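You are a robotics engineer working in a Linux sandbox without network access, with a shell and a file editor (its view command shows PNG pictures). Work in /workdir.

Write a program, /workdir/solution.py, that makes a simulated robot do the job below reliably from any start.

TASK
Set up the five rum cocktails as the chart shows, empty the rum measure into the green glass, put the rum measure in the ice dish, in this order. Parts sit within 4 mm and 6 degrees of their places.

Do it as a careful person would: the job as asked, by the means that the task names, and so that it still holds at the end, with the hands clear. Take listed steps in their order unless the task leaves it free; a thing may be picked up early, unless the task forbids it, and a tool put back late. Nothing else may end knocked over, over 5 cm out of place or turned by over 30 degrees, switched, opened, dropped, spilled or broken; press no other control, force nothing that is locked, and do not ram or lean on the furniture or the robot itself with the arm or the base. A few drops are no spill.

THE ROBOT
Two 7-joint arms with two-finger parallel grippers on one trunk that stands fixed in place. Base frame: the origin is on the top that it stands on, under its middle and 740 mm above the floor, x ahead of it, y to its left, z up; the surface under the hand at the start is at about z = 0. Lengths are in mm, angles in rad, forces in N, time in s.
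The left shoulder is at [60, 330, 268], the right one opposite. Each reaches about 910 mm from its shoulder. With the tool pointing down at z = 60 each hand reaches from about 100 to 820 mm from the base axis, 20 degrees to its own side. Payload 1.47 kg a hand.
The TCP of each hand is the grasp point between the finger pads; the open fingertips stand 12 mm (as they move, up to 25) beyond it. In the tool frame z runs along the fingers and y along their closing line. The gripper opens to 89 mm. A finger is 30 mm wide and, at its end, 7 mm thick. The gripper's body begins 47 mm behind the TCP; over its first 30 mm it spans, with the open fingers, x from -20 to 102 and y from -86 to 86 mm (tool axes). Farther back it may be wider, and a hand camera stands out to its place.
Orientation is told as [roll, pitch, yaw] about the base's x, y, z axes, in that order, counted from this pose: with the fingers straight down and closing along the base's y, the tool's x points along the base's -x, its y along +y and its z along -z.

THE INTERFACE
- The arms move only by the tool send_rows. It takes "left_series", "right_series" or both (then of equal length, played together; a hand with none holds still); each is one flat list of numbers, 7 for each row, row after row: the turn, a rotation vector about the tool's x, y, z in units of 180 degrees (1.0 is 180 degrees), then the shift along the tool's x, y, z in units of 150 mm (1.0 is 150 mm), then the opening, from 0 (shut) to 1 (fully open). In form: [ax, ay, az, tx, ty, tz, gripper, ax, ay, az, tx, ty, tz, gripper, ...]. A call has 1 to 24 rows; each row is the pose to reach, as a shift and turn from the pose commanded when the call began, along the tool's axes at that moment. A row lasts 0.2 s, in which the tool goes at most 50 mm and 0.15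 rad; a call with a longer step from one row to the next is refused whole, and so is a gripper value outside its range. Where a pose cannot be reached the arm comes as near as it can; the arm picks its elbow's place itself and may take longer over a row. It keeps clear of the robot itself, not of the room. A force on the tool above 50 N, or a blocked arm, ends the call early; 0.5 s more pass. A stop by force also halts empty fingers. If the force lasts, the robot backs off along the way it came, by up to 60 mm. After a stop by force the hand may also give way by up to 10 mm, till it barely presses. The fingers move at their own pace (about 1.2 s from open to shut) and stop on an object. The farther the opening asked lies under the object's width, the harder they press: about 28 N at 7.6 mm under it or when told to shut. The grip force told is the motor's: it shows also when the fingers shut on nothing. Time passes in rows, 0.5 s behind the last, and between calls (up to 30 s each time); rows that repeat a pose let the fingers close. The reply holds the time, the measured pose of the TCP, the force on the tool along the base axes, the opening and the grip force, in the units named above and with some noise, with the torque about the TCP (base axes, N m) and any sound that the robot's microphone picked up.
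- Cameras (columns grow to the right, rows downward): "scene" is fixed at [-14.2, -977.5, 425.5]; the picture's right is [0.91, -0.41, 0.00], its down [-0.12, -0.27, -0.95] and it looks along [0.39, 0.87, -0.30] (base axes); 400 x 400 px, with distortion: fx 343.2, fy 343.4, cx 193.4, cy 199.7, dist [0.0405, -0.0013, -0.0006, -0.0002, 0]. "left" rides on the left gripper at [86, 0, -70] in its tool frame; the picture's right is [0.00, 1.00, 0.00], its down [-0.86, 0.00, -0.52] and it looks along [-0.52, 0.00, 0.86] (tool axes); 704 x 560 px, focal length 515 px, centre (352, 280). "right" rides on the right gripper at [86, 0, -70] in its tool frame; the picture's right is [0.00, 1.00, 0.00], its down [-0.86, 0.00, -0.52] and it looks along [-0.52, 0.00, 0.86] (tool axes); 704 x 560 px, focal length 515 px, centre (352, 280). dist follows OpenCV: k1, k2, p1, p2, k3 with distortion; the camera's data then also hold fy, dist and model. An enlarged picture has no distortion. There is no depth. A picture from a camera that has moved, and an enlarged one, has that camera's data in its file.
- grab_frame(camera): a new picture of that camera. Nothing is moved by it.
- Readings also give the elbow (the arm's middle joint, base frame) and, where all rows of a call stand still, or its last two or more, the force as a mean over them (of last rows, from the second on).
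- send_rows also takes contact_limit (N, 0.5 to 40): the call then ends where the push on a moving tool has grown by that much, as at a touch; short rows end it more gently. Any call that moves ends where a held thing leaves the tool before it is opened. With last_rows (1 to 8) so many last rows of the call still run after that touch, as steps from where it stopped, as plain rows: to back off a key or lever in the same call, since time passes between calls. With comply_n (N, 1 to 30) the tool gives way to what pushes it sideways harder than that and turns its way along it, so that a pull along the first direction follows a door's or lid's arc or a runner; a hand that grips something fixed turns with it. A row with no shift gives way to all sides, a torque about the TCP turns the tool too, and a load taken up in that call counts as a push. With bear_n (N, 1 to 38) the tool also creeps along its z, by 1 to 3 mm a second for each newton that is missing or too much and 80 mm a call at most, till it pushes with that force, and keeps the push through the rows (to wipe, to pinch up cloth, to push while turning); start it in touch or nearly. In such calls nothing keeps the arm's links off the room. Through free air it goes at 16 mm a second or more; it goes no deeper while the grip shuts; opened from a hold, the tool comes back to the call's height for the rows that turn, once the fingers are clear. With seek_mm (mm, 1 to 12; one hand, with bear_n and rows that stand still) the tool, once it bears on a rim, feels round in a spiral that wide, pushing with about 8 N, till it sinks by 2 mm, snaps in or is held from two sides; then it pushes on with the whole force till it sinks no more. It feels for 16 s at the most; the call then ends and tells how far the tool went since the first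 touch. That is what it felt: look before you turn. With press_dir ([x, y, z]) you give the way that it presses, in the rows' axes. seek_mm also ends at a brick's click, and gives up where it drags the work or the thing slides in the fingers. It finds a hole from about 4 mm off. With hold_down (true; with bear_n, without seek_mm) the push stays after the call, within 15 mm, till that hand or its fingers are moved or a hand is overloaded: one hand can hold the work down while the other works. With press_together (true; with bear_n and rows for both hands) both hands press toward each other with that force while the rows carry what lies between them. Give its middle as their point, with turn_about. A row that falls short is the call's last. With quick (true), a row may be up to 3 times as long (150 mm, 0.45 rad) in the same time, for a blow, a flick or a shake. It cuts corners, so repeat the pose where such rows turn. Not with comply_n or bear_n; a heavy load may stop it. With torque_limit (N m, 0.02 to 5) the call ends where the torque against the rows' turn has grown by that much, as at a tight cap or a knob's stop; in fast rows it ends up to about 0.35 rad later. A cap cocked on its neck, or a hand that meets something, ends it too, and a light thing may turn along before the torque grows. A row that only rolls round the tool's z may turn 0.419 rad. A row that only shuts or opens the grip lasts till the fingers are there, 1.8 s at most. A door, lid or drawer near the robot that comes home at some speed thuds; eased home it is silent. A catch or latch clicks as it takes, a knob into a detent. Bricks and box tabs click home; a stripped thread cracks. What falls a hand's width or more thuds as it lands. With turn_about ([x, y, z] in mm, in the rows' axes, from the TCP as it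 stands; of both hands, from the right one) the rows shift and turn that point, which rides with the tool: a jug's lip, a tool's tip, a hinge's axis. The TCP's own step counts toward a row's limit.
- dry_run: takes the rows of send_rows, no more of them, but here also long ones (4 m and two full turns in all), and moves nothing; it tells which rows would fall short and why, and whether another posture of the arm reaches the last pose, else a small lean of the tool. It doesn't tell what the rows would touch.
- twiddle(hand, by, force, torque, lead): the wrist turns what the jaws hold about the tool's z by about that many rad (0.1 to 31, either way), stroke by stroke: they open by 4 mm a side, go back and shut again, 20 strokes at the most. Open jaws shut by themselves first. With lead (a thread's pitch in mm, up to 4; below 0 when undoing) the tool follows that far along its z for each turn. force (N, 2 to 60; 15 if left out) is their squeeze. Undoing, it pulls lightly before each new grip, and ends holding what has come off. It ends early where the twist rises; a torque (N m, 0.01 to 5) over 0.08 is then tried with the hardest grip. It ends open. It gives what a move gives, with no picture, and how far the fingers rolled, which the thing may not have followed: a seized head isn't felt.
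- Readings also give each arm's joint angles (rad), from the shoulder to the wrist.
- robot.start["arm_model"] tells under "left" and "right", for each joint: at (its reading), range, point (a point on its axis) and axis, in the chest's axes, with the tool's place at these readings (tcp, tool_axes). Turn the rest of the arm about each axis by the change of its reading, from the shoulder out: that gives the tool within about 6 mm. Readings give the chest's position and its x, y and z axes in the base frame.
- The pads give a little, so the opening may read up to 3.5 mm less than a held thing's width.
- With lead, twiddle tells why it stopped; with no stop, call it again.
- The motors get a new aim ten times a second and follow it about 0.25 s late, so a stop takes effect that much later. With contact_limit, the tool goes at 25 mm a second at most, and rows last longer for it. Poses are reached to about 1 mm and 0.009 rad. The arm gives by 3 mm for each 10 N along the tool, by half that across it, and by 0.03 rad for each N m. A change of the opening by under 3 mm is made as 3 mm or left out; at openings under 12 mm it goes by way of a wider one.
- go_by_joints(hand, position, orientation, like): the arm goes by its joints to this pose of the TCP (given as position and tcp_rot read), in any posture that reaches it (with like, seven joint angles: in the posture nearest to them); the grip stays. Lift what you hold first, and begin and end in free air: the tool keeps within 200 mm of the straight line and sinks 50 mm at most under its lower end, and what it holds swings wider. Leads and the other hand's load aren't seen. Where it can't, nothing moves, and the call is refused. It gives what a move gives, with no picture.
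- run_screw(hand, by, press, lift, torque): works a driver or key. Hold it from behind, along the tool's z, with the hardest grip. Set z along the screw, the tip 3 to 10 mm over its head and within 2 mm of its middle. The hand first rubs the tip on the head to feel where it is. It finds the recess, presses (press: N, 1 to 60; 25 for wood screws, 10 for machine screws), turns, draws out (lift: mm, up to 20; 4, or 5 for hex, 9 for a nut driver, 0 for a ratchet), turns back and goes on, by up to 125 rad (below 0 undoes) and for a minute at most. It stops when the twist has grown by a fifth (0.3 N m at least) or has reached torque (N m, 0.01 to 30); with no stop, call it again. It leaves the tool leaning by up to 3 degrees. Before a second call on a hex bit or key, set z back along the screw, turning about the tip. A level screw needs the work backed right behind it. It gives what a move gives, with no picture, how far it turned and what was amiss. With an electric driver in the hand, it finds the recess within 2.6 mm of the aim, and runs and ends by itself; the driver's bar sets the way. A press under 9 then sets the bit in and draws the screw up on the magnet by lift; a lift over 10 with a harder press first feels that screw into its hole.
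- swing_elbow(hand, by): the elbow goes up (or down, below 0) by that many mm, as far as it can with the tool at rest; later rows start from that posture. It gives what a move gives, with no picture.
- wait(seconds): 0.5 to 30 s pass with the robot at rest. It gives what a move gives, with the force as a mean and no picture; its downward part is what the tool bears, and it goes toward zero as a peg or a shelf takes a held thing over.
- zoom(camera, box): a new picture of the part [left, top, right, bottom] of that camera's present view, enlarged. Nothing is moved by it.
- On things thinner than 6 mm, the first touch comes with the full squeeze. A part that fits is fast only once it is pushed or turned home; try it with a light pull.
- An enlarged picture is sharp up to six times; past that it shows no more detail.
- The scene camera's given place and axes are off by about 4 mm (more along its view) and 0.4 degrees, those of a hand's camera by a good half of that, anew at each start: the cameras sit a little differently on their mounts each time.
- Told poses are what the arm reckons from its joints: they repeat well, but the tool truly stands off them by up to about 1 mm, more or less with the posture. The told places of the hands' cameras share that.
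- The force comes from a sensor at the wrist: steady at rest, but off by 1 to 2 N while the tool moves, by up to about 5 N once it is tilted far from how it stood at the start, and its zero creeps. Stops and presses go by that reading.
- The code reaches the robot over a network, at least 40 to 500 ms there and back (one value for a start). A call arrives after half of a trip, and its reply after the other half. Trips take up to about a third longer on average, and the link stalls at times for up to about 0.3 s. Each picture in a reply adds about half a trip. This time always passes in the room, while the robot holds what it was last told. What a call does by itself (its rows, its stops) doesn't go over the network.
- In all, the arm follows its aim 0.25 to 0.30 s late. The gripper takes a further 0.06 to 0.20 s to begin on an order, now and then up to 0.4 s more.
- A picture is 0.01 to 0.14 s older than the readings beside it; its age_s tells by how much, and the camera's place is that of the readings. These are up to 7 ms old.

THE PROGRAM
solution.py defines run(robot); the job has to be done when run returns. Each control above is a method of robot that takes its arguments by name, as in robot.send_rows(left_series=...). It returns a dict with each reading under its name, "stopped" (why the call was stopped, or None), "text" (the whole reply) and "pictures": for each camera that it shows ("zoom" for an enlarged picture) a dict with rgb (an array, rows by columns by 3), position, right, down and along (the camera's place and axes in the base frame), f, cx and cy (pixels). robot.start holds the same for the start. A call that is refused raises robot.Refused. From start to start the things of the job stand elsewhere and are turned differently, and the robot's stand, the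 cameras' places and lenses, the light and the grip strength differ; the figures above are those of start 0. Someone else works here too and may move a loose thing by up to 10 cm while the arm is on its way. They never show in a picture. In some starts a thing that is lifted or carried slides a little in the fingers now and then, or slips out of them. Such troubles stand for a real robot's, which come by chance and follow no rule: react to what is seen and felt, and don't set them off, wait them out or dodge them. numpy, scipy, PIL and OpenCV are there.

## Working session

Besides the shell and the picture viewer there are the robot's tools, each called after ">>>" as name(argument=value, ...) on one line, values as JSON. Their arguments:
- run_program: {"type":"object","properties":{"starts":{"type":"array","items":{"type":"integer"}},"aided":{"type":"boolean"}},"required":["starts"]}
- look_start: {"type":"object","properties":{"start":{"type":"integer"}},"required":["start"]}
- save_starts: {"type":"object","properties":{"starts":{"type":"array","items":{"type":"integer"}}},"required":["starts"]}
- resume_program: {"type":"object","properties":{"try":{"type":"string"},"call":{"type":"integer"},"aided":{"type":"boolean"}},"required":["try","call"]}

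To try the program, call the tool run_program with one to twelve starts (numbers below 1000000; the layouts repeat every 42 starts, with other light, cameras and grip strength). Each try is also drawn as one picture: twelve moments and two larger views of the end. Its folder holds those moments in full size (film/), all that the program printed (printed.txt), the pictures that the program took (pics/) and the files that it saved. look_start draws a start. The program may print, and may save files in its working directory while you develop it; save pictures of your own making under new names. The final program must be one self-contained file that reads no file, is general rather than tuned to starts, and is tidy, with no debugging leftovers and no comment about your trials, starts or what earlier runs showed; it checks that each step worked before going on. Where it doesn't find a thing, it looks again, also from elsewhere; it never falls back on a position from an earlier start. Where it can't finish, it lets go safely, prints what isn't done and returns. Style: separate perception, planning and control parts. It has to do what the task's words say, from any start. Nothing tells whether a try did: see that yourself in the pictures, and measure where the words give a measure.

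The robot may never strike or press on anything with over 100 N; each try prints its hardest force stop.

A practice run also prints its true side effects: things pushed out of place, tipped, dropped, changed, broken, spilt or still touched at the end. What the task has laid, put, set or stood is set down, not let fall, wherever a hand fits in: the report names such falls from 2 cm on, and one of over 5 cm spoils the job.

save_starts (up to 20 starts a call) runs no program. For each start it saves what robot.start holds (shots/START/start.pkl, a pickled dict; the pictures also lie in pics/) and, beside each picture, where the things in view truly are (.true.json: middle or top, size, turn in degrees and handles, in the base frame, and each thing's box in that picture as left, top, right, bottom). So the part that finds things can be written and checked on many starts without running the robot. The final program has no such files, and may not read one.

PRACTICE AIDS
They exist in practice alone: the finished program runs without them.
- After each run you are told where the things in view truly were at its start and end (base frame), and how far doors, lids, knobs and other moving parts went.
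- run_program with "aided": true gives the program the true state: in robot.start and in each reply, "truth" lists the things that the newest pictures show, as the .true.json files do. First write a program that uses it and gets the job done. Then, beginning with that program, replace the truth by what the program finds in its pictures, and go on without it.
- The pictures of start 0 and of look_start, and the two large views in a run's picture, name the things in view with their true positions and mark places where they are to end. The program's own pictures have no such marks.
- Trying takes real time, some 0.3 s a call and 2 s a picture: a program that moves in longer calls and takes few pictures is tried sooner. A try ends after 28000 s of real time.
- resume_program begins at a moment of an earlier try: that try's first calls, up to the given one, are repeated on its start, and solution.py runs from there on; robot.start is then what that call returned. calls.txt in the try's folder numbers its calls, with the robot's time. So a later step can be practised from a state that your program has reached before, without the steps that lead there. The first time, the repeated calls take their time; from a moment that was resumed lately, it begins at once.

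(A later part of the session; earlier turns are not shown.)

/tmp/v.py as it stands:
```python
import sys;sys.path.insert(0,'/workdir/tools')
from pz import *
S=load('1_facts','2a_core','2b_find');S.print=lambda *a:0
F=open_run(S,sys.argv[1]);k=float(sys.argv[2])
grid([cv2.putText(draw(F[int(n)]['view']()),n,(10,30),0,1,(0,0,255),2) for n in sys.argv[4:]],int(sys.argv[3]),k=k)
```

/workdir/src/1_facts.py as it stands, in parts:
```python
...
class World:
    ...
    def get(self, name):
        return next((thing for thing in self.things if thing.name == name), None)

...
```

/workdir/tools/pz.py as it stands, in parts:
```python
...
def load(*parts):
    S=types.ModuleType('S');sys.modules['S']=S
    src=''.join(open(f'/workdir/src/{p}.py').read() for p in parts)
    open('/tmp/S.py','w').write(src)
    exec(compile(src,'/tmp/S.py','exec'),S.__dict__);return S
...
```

>>> run_program(starts=[101,102,71,92,69,105,100,98,86,78], aided=true)

```text
start 101: the program ran to its end; ended at 892 s after 546 calls; force stops 0; side effects: none; picture: runs/045_start101/film.png
truly, at the start (base frame, mm): tasting board middle [256.0, 111.0, 11.0], turned -91.0 degrees; green glass middle [441.0, 166.0, 41.0], turned 4.0 degrees; ice block middle [241.0, 539.0, 20.0], turned 40.0 degrees; lime wheel middle [202.0, -202.0, 27.0], turned -79.0 degrees; blue glass middle [386.0, 72.0, 41.0], turned 119.0 degrees; ice block middle [280.0, 585.0, 20.0], turned 47.0 degrees; lime wheel middle [135.0, -215.0, 27.0], turned -79.0 degrees; orange glass middle [388.0, -133.0, 41.0], turned -73.0 degrees; ice block middle [195.0, 578.0, 20.0], turned 54.0 degrees; orange wheel middle [269.0, -189.0, 33.0], turned -79.0 degrees; yellow glass middle [376.0, -322.0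, 41.0], turned -176.0 degrees; pineapple wedge middle [168.0, -209.0, 27.0], turned -79.0 degrees; red glass middle [81.0, 197.0, 41.0], turned 115.0 degrees; lemon wheel middle [235.0, -196.0, 30.0], turned -79.0 degrees; rum measure middle [368.0, 315.0, 28.0], turned -123.0 degrees; dish top [238.0, 582.0, 4.0], turned 49.0 degrees
truly, at the end (base frame, mm): tasting board middle [256.0, 111.0, 11.0], turned -91.0 degrees; green glass middle [270.0, 295.0, 54.0], turned -87.0 degrees; ice block middle [269.0, 202.0, 43.0], turned -66.0 degrees; lime wheel middle [283.0, 271.0, 92.0], turned -61.0 degrees; blue glass middle [269.0, 204.0, 54.0], turned 15.0 degrees; ice block middle [269.0, 110.0, 43.0], turned -40.0 degrees; lime wheel middle [283.0, 181.0, 92.0], turned 120.0 degrees; orange glass middle [267.0, 111.0, 54.0], turned -43.0 degrees; orange wheel middle [281.0, 87.0, 92.0], turned -60.0 degrees; yellow glass middle [267.0, 19.0, 54.0], turned -116.0 degrees; pineapple wedge middle [281.0, -5.0, 93.0], turned -60.0 degrees; red glass middle [266.0, -73.0, 54.0], turned 160.0 degrees; lemon wheel middle [279.0, -96.0, 92.0], turned -61.0 degrees; rum measure middle [238.0, 580.0, 32.0], turned -63.0 degrees; dish top [238.0, 582.0, 4.0], turned 49.0 degrees; ice dish middle [238.0, 582.0, 7.0], turned 49.0 degrees
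[66] Trouble: the blue glass is not where it was.
[546] All done.

start 102: the program ran to its end; ended at 839 s after 533 calls; force stops 0; side effects: none; picture: runs/045_start102/film.png
truly, at the start (base frame, mm): tasting board middle [224.0, 116.0, 11.0], turned 82.0 degrees; green glass middle [391.0, -12.0, 41.0], turned -29.0 degrees; ice block middle [191.0, 472.0, 20.0], turned 106.0 degrees; lime wheel middle [433.0, -247.0, 27.0], turned -99.0 degrees; blue glass middle [445.0, 404.0, 41.0], turned -154.0 degrees; ice block middle [166.0, 527.0, 20.0], turned 113.0 degrees; lime wheel middle [366.0, -236.0, 27.0], turned -99.0 degrees; orange glass middle [371.0, 241.0, 41.0], turned 0.0 degrees; orange wheel middle [500.0, -258.0, 33.0], turned -99.0 degrees; yellow glass middle [491.0, -58.0, 41.0], turned 91.0 degrees; pineapple wedge middle [399.0, -241.0, 27.0], turned -99.0 degrees; red glass middle [468.0, 217.0, 41.0], turned 163.0 degrees; lemon wheel middle [467.0, -252.0, 30.0], turned -99.0 degrees; rum measure middle [483.0, 301.0, 28.0], turned 43.0 degrees; recipe chart middle [643.0, 351.0, 133.0], turned -90.0 degrees; leaflet middle [657.0, -101.0, 133.0], turned -92.0 degrees
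truly, at the end (base frame, mm): tasting board middle [224.0, 116.0, 11.0], turned 82.0 degrees; green glass middle [186.0, -65.0, 54.0], turned -68.0 degrees; ice block middle [199.0, 26.0, 43.0], turned 16.0 degrees; lime wheel middle [189.0, 52.0, 92.0], turned -68.0 degrees; blue glass middle [199.0, 27.0, 54.0], turned 102.0 degrees; lime wheel middle [176.0, -40.0, 92.0], turned -69.0 degrees; orange glass middle [213.0, 118.0, 54.0], turned 13.0 degrees; ice block middle [214.0, 117.0, 43.0], turned 41.0 degrees; orange wheel middle [202.0, 142.0, 92.0], turned -69.0 degrees; yellow glass middle [226.0, 207.0, 54.0], turned -13.0 degrees; pineapple wedge middle [217.0, 233.0, 93.0], turned 112.0 degrees; red glass middle [238.0, 300.0, 54.0], turned 24.0 degrees; lemon wheel middle [228.0, 325.0, 92.0], turned 112.0 degrees; rum measure middle [151.0, 486.0, 32.0], turned -137.0 degrees; dish top [151.0, 487.0, 4.0], turned 115.0 degrees; ice dish middle [151.0, 487.0, 7.0], turned 115.0 degrees
[45] STOP stopped in row 5 (right hand): the held thing left the tool; the commanded pose is now the measured one
[45] Trouble: stopped in row 5 (right hand): the held thing left the tool; the commanded pose is now the measured one.
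[533] All done.

start 71: the program ran to its end; ended at 850 s after 471 calls; force stops 0; side effects: none; picture: runs/045_start71/film.png
truly, at the start (base frame, mm): tasting board middle [325.0, 235.0, 11.0], turned -86.0 degrees; ice block middle [371.0, 613.0, 20.0], turned -179.0 degrees; lime wheel middle [348.0, -68.0, 27.0], turned -87.0 degrees; blue glass middle [456.0, 409.0, 41.0], turned 84.0 degrees; ice block middle [312.0, 603.0, 20.0], turned -172.0 degrees; lime wheel middle [280.0, -72.0, 27.0], turned -87.0 degrees; orange glass middle [479.0, 221.0, 41.0], turned 24.0 degrees; ice block middle [381.0, 554.0, 20.0], turned -165.0 degrees; orange wheel middle [416.0, -65.0, 33.0], turned -87.0 degrees; pineapple wedge middle [314.0, -70.0, 27.0], turned -87.0 degrees; red glass middle [484.0, 322.0, 41.0], turned 162.0 degrees; lemon wheel middle [382.0, -67.0, 30.0], turned -87.0 degrees; rum measure middle [129.0, 579.0, 28.0], turned -148.0 degrees; dish top [347.0, 579.0, 4.0], turned -170.0 degrees; garnish rack middle [348.0, -68.0, 9.0], turned -87.0 degrees; leaflet middle [584.0, -54.0, 133.0], turned -94.0 degrees
truly, at the end (base frame, mm): tasting board middle [325.0, 235.0, 11.0], turned -86.0 degrees; green glass middle [325.0, 420.0, 54.0], turned -29.0 degrees; lime wheel middle [340.0, 398.0, 92.0], turned -56.0 degrees; blue glass middle [330.0, 329.0, 54.0], turned -96.0 degrees; ice block middle [338.0, 236.0, 43.0], turned 144.0 degrees; lime wheel middle [345.0, 306.0, 92.0], turned -56.0 degrees; orange glass middle [337.0, 236.0, 54.0], turned 174.0 degrees; ice block middle [330.0, 328.0, 43.0], turned -152.0 degrees; orange wheel middle [353.0, 214.0, 92.0], turned -56.0 degrees; yellow glass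 middle [342.0, 146.0, 54.0], turned -70.0 degrees; pineapple wedge middle [357.0, 124.0, 93.0], turned -56.0 degrees; red glass middle [350.0, 54.0, 54.0], turned -93.0 degrees; lemon wheel middle [366.0, 32.0, 92.0], turned -56.0 degrees; rum measure middle [347.0, 579.0, 32.0], turned 4.0 degrees; dish top [347.0, 579.0, 4.0], turned -170.0 degrees; ice dish middle [347.0, 579.0, 7.0], turned -170.0 degrees
[471] All done.

start 92: the program ran to its end; ended at 872 s after 533 calls; force stops 0; side effects: none; picture: runs/045_start92/film.png
truly, at the start (base frame, mm): tasting board middle [203.0, 57.0, 11.0], turned -97.0 degrees; green glass middle [370.0, -120.0, 41.0], turned -101.0 degrees; ice block middle [192.0, 402.0, 20.0], turned 8.0 degrees; lime wheel middle [294.0, -316.0, 27.0], turned -88.0 degrees; blue glass middle [358.0, 487.0, 41.0], turned 22.0 degrees; ice block middle [249.0, 420.0, 20.0], turned 15.0 degrees; lime wheel middle [227.0, -318.0, 27.0], turned -88.0 degrees; orange glass middle [344.0, -13.0, 41.0], turned 53.0 degrees; ice block middle [174.0, 459.0, 20.0], turned 22.0 degrees; orange wheel middle [362.0, -315.0, 33.0], turned -88.0 degrees; yellow glass middle [66.0, -197.0, 41.0], turned -176.0 degrees; pineapple wedge middle [260.0, -317.0, 27.0], turned -88.0 degrees; red glass middle [384.0, 109.0, 41.0], turned -6.0 degrees; lemon wheel middle [328.0, -316.0, 30.0], turned -88.0 degrees; rum measure middle [437.0, 393.0, 28.0], turned -160.0 degrees; dish top [212.0, 439.0, 4.0], turned 17.0 degrees
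truly, at the end (base frame, mm): tasting board middle [203.0, 57.0, 11.0], turned -97.0 degrees; lime wheel middle [238.0, 122.0, 92.0], turned -67.0 degrees; orange glass middle [215.0, 55.0, 54.0], turned 38.0 degrees; orange wheel middle [226.0, 30.0, 92.0], turned -67.0 degrees; yellow glass middle [204.0, -36.0, 54.0], turned 123.0 degrees; pineapple wedge middle [214.0, -60.0, 93.0], turned -67.0 degrees; red glass middle [193.0, -127.0, 54.0], turned -50.0 degrees; lemon wheel middle [203.0, -151.0, 92.0], turned -67.0 degrees; rum measure middle [212.0, 440.0, 32.0], turned -162.0 degrees; dish top [212.0, 439.0, 4.0], turned 17.0 degrees; ice dish middle [212.0, 439.0, 7.0], turned 17.0 degrees
[532] All done.

start 69: the program ran to its end; ended at 738 s after 458 calls; force stops 0; side effects: none; picture: runs/045_start69/film.png
truly, at the start (base frame, mm): tasting board middle [258.0, -209.0, 11.0], turned -93.0 degrees; green glass middle [388.0, -259.0, 41.0], turned 154.0 degrees; lime wheel middle [380.0, -525.0, 27.0], turned -82.0 degrees; blue glass middle [412.0, 188.0, 41.0], turned 161.0 degrees; lime wheel middle [313.0, -534.0, 27.0], turned -82.0 degrees; orange glass middle [529.0, -177.0, 41.0], turned 6.0 degrees; ice block middle [152.0, 146.0, 20.0], turned 101.0 degrees; orange wheel middle [448.0, -516.0, 33.0], turned -82.0 degrees; yellow glass middle [388.0, -407.0, 41.0], turned -119.0 degrees; pineapple wedge middle [347.0, -529.0, 27.0], turned -82.0 degrees; red glass middle [440.0, -133.0, 41.0], turned 163.0 degrees; lemon wheel middle [414.0, -520.0, 30.0], turned -82.0 degrees; rum measure middle [438.0, 279.0, 28.0], turned -100.0 degrees; recipe chart middle [641.0, 112.0, 133.0], turned -92.0 degrees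; garnish rack middle [380.0, -525.0, 9.0], turned -82.0 degrees; leaflet middle [599.0, -452.0, 133.0], turned -86.0 degrees
truly, at the end (base frame, mm): tasting board middle [258.0, -209.0, 11.0], turned -93.0 degrees; green glass middle [280.0, -26.0, 54.0], turned -161.0 degrees; lime wheel middle [293.0, -50.0, 92.0], turned 117.0 degrees; blue glass middle [276.0, -117.0, 54.0], turned 145.0 degrees; lime wheel middle [288.0, -140.0, 92.0], turned 117.0 degrees; orange glass middle [271.0, -209.0, 54.0], turned -129.0 degrees; orange wheel middle [284.0, -233.0, 92.0], turned -63.0 degrees; yellow glass middle [265.0, -301.0, 54.0], turned -45.0 degrees; pineapple wedge middle [278.0, -325.0, 93.0], turned -63.0 degrees; red glass middle [260.0, -393.0, 54.0], turned 88.0 degrees; lemon wheel middle [272.0, -417.0, 92.0], turned -63.0 degrees; rum measure middle [180.0, 179.0, 32.0], turned 94.0 degrees; dish top [179.0, 179.0, 4.0], turned 96.0 degrees; garnish rack middle [380.0, -525.0, 9.0], turned -82.0 degrees
[458] All done.

start 105: the program ran to its end; ended at 853 s after 504 calls; force stops 0; side effects: none; picture: runs/045_start105/film.png
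truly, at the start (base frame, mm): tasting board middle [220.0, 72.0, 11.0], turned -91.0 degrees; green glass middle [419.0, -49.0, 41.0], turned 148.0 degrees; ice block middle [163.0, 480.0, 20.0], turned -101.0 degrees; lime wheel middle [375.0, -284.0, 27.0], turned -78.0 degrees; blue glass middle [416.0, 295.0, 41.0], turned 135.0 degrees; ice block middle [161.0, 420.0, 20.0], turned -94.0 degrees; lime wheel middle [309.0, -299.0, 27.0], turned -78.0 degrees; orange glass middle [403.0, 47.0, 41.0], turned -15.0 degrees; ice block middle [223.0, 477.0, 20.0], turned -87.0 degrees; orange wheel middle [442.0, -270.0, 33.0], turned -78.0 degrees; yellow glass middle [332.0, -158.0, 41.0], turned -168.0 degrees; pineapple wedge middle [342.0, -292.0, 27.0], turned -78.0 degrees; red glass middle [394.0, 173.0, 41.0], turned -61.0 degrees; lemon wheel middle [408.0, -277.0, 30.0], turned -78.0 degrees; rum measure middle [441.0, 394.0, 28.0], turned 140.0 degrees; dish top [192.0, 449.0, 4.0], turned -92.0 degrees
truly, at the end (base frame, mm): tasting board middle [220.0, 72.0, 11.0], turned -91.0 degrees; green glass middle [235.0, 255.0, 54.0], turned -152.0 degrees; lime wheel middle [248.0, 232.0, 92.0], turned 119.0 degrees; blue glass middle [234.0, 163.0, 54.0], turned -93.0 degrees; lime wheel middle [247.0, 140.0, 92.0], turned -61.0 degrees; orange glass middle [233.0, 72.0, 54.0], turned -3.0 degrees; orange wheel middle [246.0, 49.0, 92.0], turned 119.0 degrees; yellow glass middle [230.0, -20.0, 54.0], turned -138.0 degrees; pineapple wedge middle [242.0, -44.0, 93.0], turned 119.0 degrees; red glass middle [228.0, -113.0, 54.0], turned -76.0 degrees; lemon wheel middle [241.0, -136.0, 92.0], turned 119.0 degrees; rum measure middle [192.0, 449.0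, 32.0], turned 145.0 degrees; dish top [192.0, 449.0, 4.0], turned -92.0 degrees; ice dish middle [192.0, 449.0, 7.0], turned -92.0 degrees
[504] All done.

start 100: the program ran to its end; ended at 802 s after 504 calls; force stops 0; side effects: none; picture: runs/045_start100/film.png
truly, at the start (base frame, mm): tasting board middle [226.0, -50.0, 11.0], turned -76.0 degrees; green glass middle [410.0, -158.0, 41.0], turned 85.0 degrees; ice block middle [271.0, 310.0, 20.0], turned 75.0 degrees; blue glass middle [426.0, 117.0, 41.0], turned -34.0 degrees; ice block middle [277.0, 370.0, 20.0], turned 82.0 degrees; orange glass middle [411.0, -68.0, 41.0], turned -2.0 degrees; ice block middle [211.0, 317.0, 20.0], turned 89.0 degrees; orange wheel middle [272.0, -442.0, 33.0], turned -67.0 degrees; yellow glass middle [417.0, -359.0, 41.0], turned -141.0 degrees; red glass middle [413.0, 23.0, 41.0], turned -164.0 degrees; lemon wheel middle [240.0, -455.0, 30.0], turned -67.0 degrees; rum measure middle [367.0, 363.0, 28.0], turned 38.0 degrees; dish top [244.0, 343.0, 4.0], turned 84.0 degrees; recipe chart middle [601.0, 222.0, 133.0], turned -94.0 degrees
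truly, at the end (base frame, mm): tasting board middle [226.0, -50.0, 11.0], turned -76.0 degrees; green glass middle [192.0, 131.0, 54.0], turned 116.0 degrees; lime wheel middle [211.0, 112.0, 92.0], turned 134.0 degrees; blue glass middle [214.0, 42.0, 54.0], turned -42.0 degrees; ice block middle [214.0, 41.0, 43.0], turned -52.0 degrees; lime wheel middle [232.0, 23.0, 92.0], turned 134.0 degrees; orange glass middle [237.0, -47.0, 54.0], turned 14.0 degrees; ice block middle [238.0, -46.0, 43.0], turned 154.0 degrees; orange wheel middle [256.0, -66.0, 92.0], turned 134.0 degrees; yellow glass middle [260.0, -136.0, 54.0], turned -51.0 degrees; pineapple wedge middle [279.0, -156.0, 93.0], turned -46.0 degrees; red glass middle [283.0, -226.0, 54.0], turned 166.0 degrees; lemon wheel middle [301.0, -245.0, 92.0], turned -46.0 degrees; rum measure middle [244.0, 343.0, 32.0], turned 54.0 degrees; dish top [244.0, 343.0, 4.0], turned 84.0 degrees; garnish rack middle [209.0, -468.0, 9.0], turned -67.0 degrees
[504] All done.

start 98: the program ran to its end; ended at 318 s after 187 calls; force stops 0; side effects: none; picture: runs/045_start98/film.png
truly, at the start (base frame, mm): tasting board middle [221.0, -42.0, 11.0], turned -86.0 degrees; green glass middle [435.0, -195.0, 41.0], turned 107.0 degrees; ice block middle [221.0, 383.0, 20.0], turned -108.0 degrees; lime wheel middle [250.0, -385.0, 27.0], turned -68.0 degrees; blue glass middle [351.0, 169.0, 41.0], turned 77.0 degrees; ice block middle [211.0, 324.0, 20.0], turned -101.0 degrees; orange glass middle [449.0, 42.0, 41.0], turned 159.0 degrees; ice block middle [280.0, 373.0, 20.0], turned -94.0 degrees; orange wheel middle [313.0, -360.0, 33.0], turned -68.0 degrees; yellow glass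 middle [427.0, -290.0, 41.0], turned 85.0 degrees; pineapple wedge middle [218.0, -398.0, 27.0], turned -68.0 degrees; red glass middle [431.0, -60.0, 41.0], turned -156.0 degrees; lemon wheel middle [282.0, -372.0, 30.0], turned -68.0 degrees; rum measure middle [418.0, 414.0, 28.0], turned -85.0 degrees; dish top [246.0, 349.0, 4.0], turned -99.0 degrees; leaflet middle [608.0, -261.0, 133.0], turned -89.0 degrees
truly, at the end (base frame, mm): tasting board middle [221.0, -42.0, 11.0], turned -86.0 degrees; green glass middle [220.0, 143.0, 54.0], turned 17.0 degrees; ice block middle [221.0, 383.0, 20.0], turned -108.0 degrees; lime wheel middle [250.0, -385.0, 27.0], turned -68.0 degrees; blue glass middle [227.0, 50.0, 54.0], turned 77.0 degrees; ice block middle [211.0, 324.0, 20.0], turned -101.0 degrees; lime wheel middle [187.0, -410.0, 27.0], turned -68.0 degrees; orange glass middle [291.0, 143.0, 27.0], turned 177.0 degrees; ice block middle [280.0, 373.0, 20.0], turned -94.0 degrees; orange wheel middle [313.0, -360.0, 33.0], turned -68.0 degrees; yellow glass middle [240.0, -133.0, 54.0], turned -49.0 degrees; pineapple wedge middle [218.0, -398.0, 27.0], turned -68.0 degrees; red glass middle [246.0, -225.0, 54.0], turned 174.0 degrees; lemon wheel middle [282.0, -372.0, 30.0], turned -68.0 degrees; rum measure middle [418.0, 414.0, 28.0], turned -85.0 degrees; dish top [246.0, 349.0, 4.0], turned -99.0 degrees
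[107] STOP stopped in row 5 (right hand): the held thing left the tool; the commanded pose is now the measured one
[107] Trouble: stopped in row 5 (right hand): the held thing left the tool; the commanded pose is now the measured one.
[125] Trouble: neither hand can do it with the orange glass where it is.
[187] Not done: put the orange glass on the board; put ice into the green glass; put ice into the blue glass; put ice into the orange glass; put the lime on the green glass; put the lime on the blue g

start 86: the program ran to its end; ended at 837 s after 527 calls; force stops 0; side effects: none; picture: runs/045_start86/film.png
truly, at the start (base frame, mm): tasting board middle [294.0, -44.0, 11.0], turned -91.0 degrees; green glass middle [438.0, -200.0, 41.0], turned -20.0 degrees; ice block middle [170.0, 395.0, 20.0], turned -84.0 degrees; lime wheel middle [252.0, -398.0, 27.0], turned -97.0 degrees; blue glass middle [449.0, 260.0, 41.0], turned -63.0 degrees; ice block middle [185.0, 337.0, 20.0], turned -77.0 degrees; lime wheel middle [184.0, -390.0, 27.0], turned -97.0 degrees; orange glass middle [454.0, -65.0, 41.0], turned -7.0 degrees; ice block middle [228.0, 410.0, 20.0], turned -70.0 degrees; orange wheel middle [319.0, -407.0, 33.0], turned -97.0 degrees; yellow glass middle [398.0, -359.0, 41.0], turned -86.0 degrees; pineapple wedge middle [218.0, -394.0, 27.0], turned -97.0 degrees; red glass middle [442.0, 125.0, 41.0], turned 178.0 degrees; lemon wheel middle [285.0, -403.0, 30.0], turned -97.0 degrees; rum measure middle [387.0, 363.0, 28.0], turned -97.0 degrees; dish top [206.0, 373.0, 4.0], turned -75.0 degrees
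truly, at the end (base frame, mm): tasting board middle [294.0, -44.0, 11.0], turned -91.0 degrees; green glass middle [310.0, 140.0, 54.0], turned 100.0 degrees; ice block middle [308.0, -46.0, 43.0], turned -131.0 degrees; lime wheel middle [323.0, 117.0, 92.0], turned -61.0 degrees; blue glass middle [307.0, 48.0, 54.0], turned 52.0 degrees; ice block middle [307.0, 49.0, 43.0], turned -156.0 degrees; lime wheel middle [321.0, 25.0, 92.0], turned 119.0 degrees; orange glass middle [306.0, -45.0, 54.0], turned 113.0 degrees; orange wheel middle [320.0, -68.0, 92.0], turned 119.0 degrees; yellow glass middle [304.0, -136.0, 54.0], turned -11.0 degrees; pineapple wedge middle [317.0, -160.0, 93.0], turned 119.0 degrees; red glass middle [301.0, -230.0, 54.0], turned 28.0 degrees; lemon wheel middle [314.0, -253.0, 92.0], turned -61.0 degrees; rum measure middle [207.0, 374.0, 32.0], turned -160.0 degrees; dish top [206.0, 373.0, 4.0], turned -75.0 degrees
[527] All done.

start 78: the program ran to its end; ended at 792 s after 503 calls; force stops 0; side effects: none; picture: runs/045_start78/film.png
truly, at the start (base frame, mm): tasting board middle [204.0, -41.0, 11.0], turned -78.0 degrees; green glass middle [377.0, -115.0, 41.0], turned -88.0 degrees; ice block middle [252.0, 431.0, 20.0], turned 174.0 degrees; lime wheel middle [253.0, -418.0, 27.0], turned -115.0 degrees; blue glass middle [429.0, 238.0, 41.0], turned -75.0 degrees; ice block middle [192.0, 428.0, 20.0], turned -179.0 degrees; lime wheel middle [192.0, -390.0, 27.0], turned -115.0 degrees; orange glass middle [407.0, -36.0, 41.0], turned -94.0 degrees; ice block middle [255.0, 371.0, 20.0], turned -172.0 degrees; orange wheel middle [315.0, -447.0, 33.0], turned -115.0 degrees; yellow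 glass middle [387.0, -210.0, 41.0], turned -104.0 degrees; pineapple wedge middle [223.0, -404.0, 27.0], turned -115.0 degrees; red glass middle [364.0, 98.0, 41.0], turned 168.0 degrees; lemon wheel middle [284.0, -433.0, 30.0], turned -115.0 degrees; rum measure middle [239.0, 268.0, 28.0], turned 161.0 degrees; dish top [224.0, 399.0, 4.0], turned -177.0 degrees
truly, at the end (base frame, mm): tasting board middle [204.0, -41.0, 11.0], turned -78.0 degrees; green glass middle [178.0, 141.0, 54.0], turned -43.0 degrees; ice block middle [197.0, 50.0, 43.0], turned 126.0 degrees; lime wheel middle [196.0, 121.0, 92.0], turned 132.0 degrees; blue glass middle [197.0, 51.0, 54.0], turned -64.0 degrees; ice block middle [214.0, -38.0, 43.0], turned 150.0 degrees; lime wheel middle [214.0, 31.0, 92.0], turned -48.0 degrees; orange glass middle [215.0, -39.0, 54.0], turned -79.0 degrees; orange wheel middle [233.0, -59.0, 92.0], turned -48.0 degrees; yellow glass middle [235.0, -130.0, 54.0], turned -120.0 degrees; pineapple wedge middle [252.0, -150.0, 93.0], turned 132.0 degrees; red glass middle [253.0, -219.0, 54.0], turned 124.0 degrees; lemon wheel middle [271.0, -239.0, 92.0], turned 132.0 degrees; rum measure middle [224.0, 400.0, 32.0], turned 132.0 degrees; dish top [224.0, 399.0, 4.0], turned -177.0 degrees; garnish rack middle [253.0, -418.0, 9.0], turned -115.0 degrees
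[503] All done.
```

```bash
cd /workdir && sed -n '/== place_glass orange/,/== place_glass yellow/p' runs/045_start98/log.txt | cut -c1-220 | head -40; tail -12 runs/045_start98/log.txt | cut -c1-150; python3 - <<'E'
import pickle
d=pickle.load(open('/workdir/runs/045_start98/log.pkl','rb'))
print([(e['n'],e['call'][:4]) for e in d['log'] if 100<e['n']<127])
last=None
for e in d['log']:
    for x in e.get('truth') or []:
        if x['name']=='orange glass' and x!=last and 100<e['n']<130: print(e['n'],{k:v for k,v in x.items() if k not in('box',)}); last=x
print([(p['n'],p['key']) for p in d['points']])
E
```

```text
[92] == place_glass orange
[95] plan right 0.0 2.28
[99]   loc orange glass [ 0.48 -0.3   1.03] 0.0 s0.82 m0.37 v1.00
[101]   loc orange glass [0.12 0.16 0.96] 0.0 s0.74 m0.19 v1.00
[107] STOP stopped in row 5 (right hand): the held thing left the tool; the commanded pose is now the measured one
[107] Trouble: stopped in row 5 (right hand): the held thing left the tool; the commanded pose is now the measured one.
[116] unmoved orange glass [23.68 10.42  0.  ] 0.09
[116] cand glass [431.81 -59.59] 0.89 False
[116] found board 222 -42 -86; dish 246 347 81; rack 250 -384 112; red glass 430 -60 0; yellow glass 426 -289 0; measure 416 413 0; ice 211 322 81; ice 221 381 69; ice 280 371 87; orange 313 -358 112; lemon 282 -371 112;
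[122] unmoved orange glass [ 23.5  -14.92   0.  ] 0.05
[122] cand glass [431.32 -60.11] 0.87 False
[122] found board 222 -42 -86; dish 246 347 81; rack 250 -384 112; red glass 430 -60 0; yellow glass 426 -289 0; measure 416 413 0; ice 211 322 81; ice 221 381 69; ice 280 371 87; orange 313 -358 112; lemon 282 -371 112;
[122]   on top [598.43 264.63   0.  ] 0.14
[122]   on top [663.24  83.33   0.  ] 0.17
[122]   on top [336.14 223.87   0.  ] 0.1
[122]   on top [647.2   89.48   0.  ] 0.11
[122]   lying [([261.0, 10.0, 49.0], np.float64(0.15)), ([291.0, 147.0, 27.0], np.float64(0.34)), ([272.0, -72.0, 49.0], np.float64(0.25)), ([643.0, 288.0, 27.0], np.float64(0.24)), ([256.0, 19.0, 49.0], np.float64(0.27)
[125]   stands out 0.89
[125]   loc orange glass [-0.32 -3.11 -0.82] 0.7 s0.47 m0.42 v1.00
[125] Trouble: neither hand can do it with the orange glass where it is.
[125] Trouble: neither hand can do it with the orange glass where it is.
[125] Trouble: neither hand can do it with the orange glass where it is.
[125] Trouble: neither hand can do it with the orange glass where it is.
[125] Trouble: neither hand can do it with the orange glass where it is.
[125] == place_glass yellow
[183] == place_glass orange
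[184] Trouble: neither hand can do it with the orange glass where it is.
[184] Trouble: neither hand can do it with the orange glass where it is.
[184] Trouble: neither hand can do it with the orange glass where it is.
[184] Trouble: neither hand can do it with the orange glass where it is.
[184] Trouble: neither hand can do it with the orange glass where it is.
[184] Trouble: neither hand can do it with the orange glass where it is.
[184] == stand_clear
[187] Not done: put the orange glass on the board; put ice into the green glass; put ice into the blue glass; put ice into the orange glass; put the lime on the green glass; put the lime on the blue glass; put the orange
real 411s {'go_by_joints': 27, 'dry_run': 32, 'send_rows': 180, 'grab_frame': 38, 'swing_elbow': 2, 'wait': 2}
[180]   insert [0. 0. 0.] [-0.41 -0.5   0.3 ] [ 0.3  0.1 -1.2]
[183]   loc red glass [-0.41 -0.27  0.57] 0.0 s0.83 m0.31 v1.00
[183] == place_glass orange
[184] Trouble: neither hand can do it with the orange glass where it is.
[184] Trouble: neither hand can do it with the orange glass where it is.
[184] Trouble: neither hand can do it with the orange glass where it is.
[184] Trouble: neither hand can do it with the orange glass where it is.
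[184] Trouble: neither hand can do it with the orange glass where it is.
[184] Trouble: neither hand can do it with the orange glass where it is.
[184] == stand_clear
[187] Not done: put the orange glass on the board; put ice into the green glass; put ice into the blue glass; put ice into the orange glass; put the l
real 411s {'go_by_joints': 27, 'dry_run': 32, 'send_rows': 180, 'grab_frame': 38, 'swing_elbow': 2, 'wait': 2}
[(101, 'grab'), (102, 'send'), (103, 'send'), (104, 'send'), (105, 'send'), (106, 'send'), (107, 'send'), (108, 'wait'), (109, 'grab'), (110, 'dry_'), (111, 'send'), (112, 'go_b'), (113, 'go_b'), (114, 'dry_'), (115, 'send'), (116, 'grab'), (117, 'dry_'), (118, 'send'), (119, 'grab'), (120, 'dry_'), (121, 'send'), (122, 'grab'), (123, 'dry_'), (124, 'send'), (125, 'grab'), (126, 'dry_')]
101 {'name': 'orange glass', 'centre': [449.0, 42.0, 41.0], 'size': [58.0, 58.0, 82.0], 'yaw': 159.0, 'tilt': 0, 'foot_top_z': [0.0, 82.0]}
106 {'name': 'orange glass', 'centre': [449.0, 42.0, 59.0], 'size': [58.0, 58.0, 82.0], 'yaw': 159.0, 'tilt': 0, 'foot_top_z': [18.0, 100.0]}
107 {'name': 'orange glass', 'centre': [428.0, 129.0, 28.0], 'size': [58.0, 58.0, 82.0], 'yaw': -9.0, 'tilt': 88, 'foot_top_z': [-15.0, 70.0]}
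108 {'name': 'orange glass', 'centre': [291.0, 143.0, 27.0], 'size': [58.0, 58.0, 82.0], 'yaw': 177.0, 'tilt': 88, 'foot_top_z': [-14.0, 69.0]}
[(0, ('place_glass', ('green',))), (59, ('place_glass', ('blue',))), (92, ('place_glass', ('orange',))), (125, ('place_glass', ('yellow',))), (153, ('place_glass', ('red',))), (183, ('place_glass', ('orange',))), (184, ('stand_clear', ()))]
```

```bash
cd /workdir && python3 /tmp/v.py runs/045_start98 0.9 2 122 125 2>&1 | tail -2; python3 - <<'E'
import pickle,numpy as np
d=pickle.load(open('/workdir/runs/045_start98/log.pkl','rb'))
p=[p for p in d['points'] if p['n']==125][0]
for t in p['things']:
    if t['kind'] in('glass','board'): print(t)
E
```

```text
{'kind': 'board', 'foot': array([221.92078909, -42.05765906,   0.        ]), 'yaw': np.float64(-1.4974267755513178), 'colour': None, 'served': False, 'lean': 0.0}
{'kind': 'glass', 'foot': array([227.62413858,  49.90311579,  13.        ]), 'yaw': np.float64(0.0), 'colour': 'blue', 'served': True, 'lean': 0.0}
{'kind': 'glass', 'foot': array([430.27369664, -60.40882963,   0.        ]), 'yaw': np.float64(0.0), 'colour': 'red', 'served': False, 'lean': 0.0}
{'kind': 'glass', 'foot': array([221.06972334, 142.52345742,  13.        ]), 'yaw': np.float64(0.0007533928140794899), 'colour': 'green', 'served': True, 'lean': 0.0}
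{'kind': 'glass', 'foot': array([ 426.19296233, -288.88595837,    0.        ]), 'yaw': np.float64(0.0), 'colour': 'yellow', 'served': False, 'lean': 0.0}
{'kind': 'glass', 'foot': array([290.24952578, 102.94839881,  25.5       ]), 'yaw': np.float64(1.5787537643269873), 'colour': 'orange', 'served': False, 'lean': 1.5281133999656282}
```

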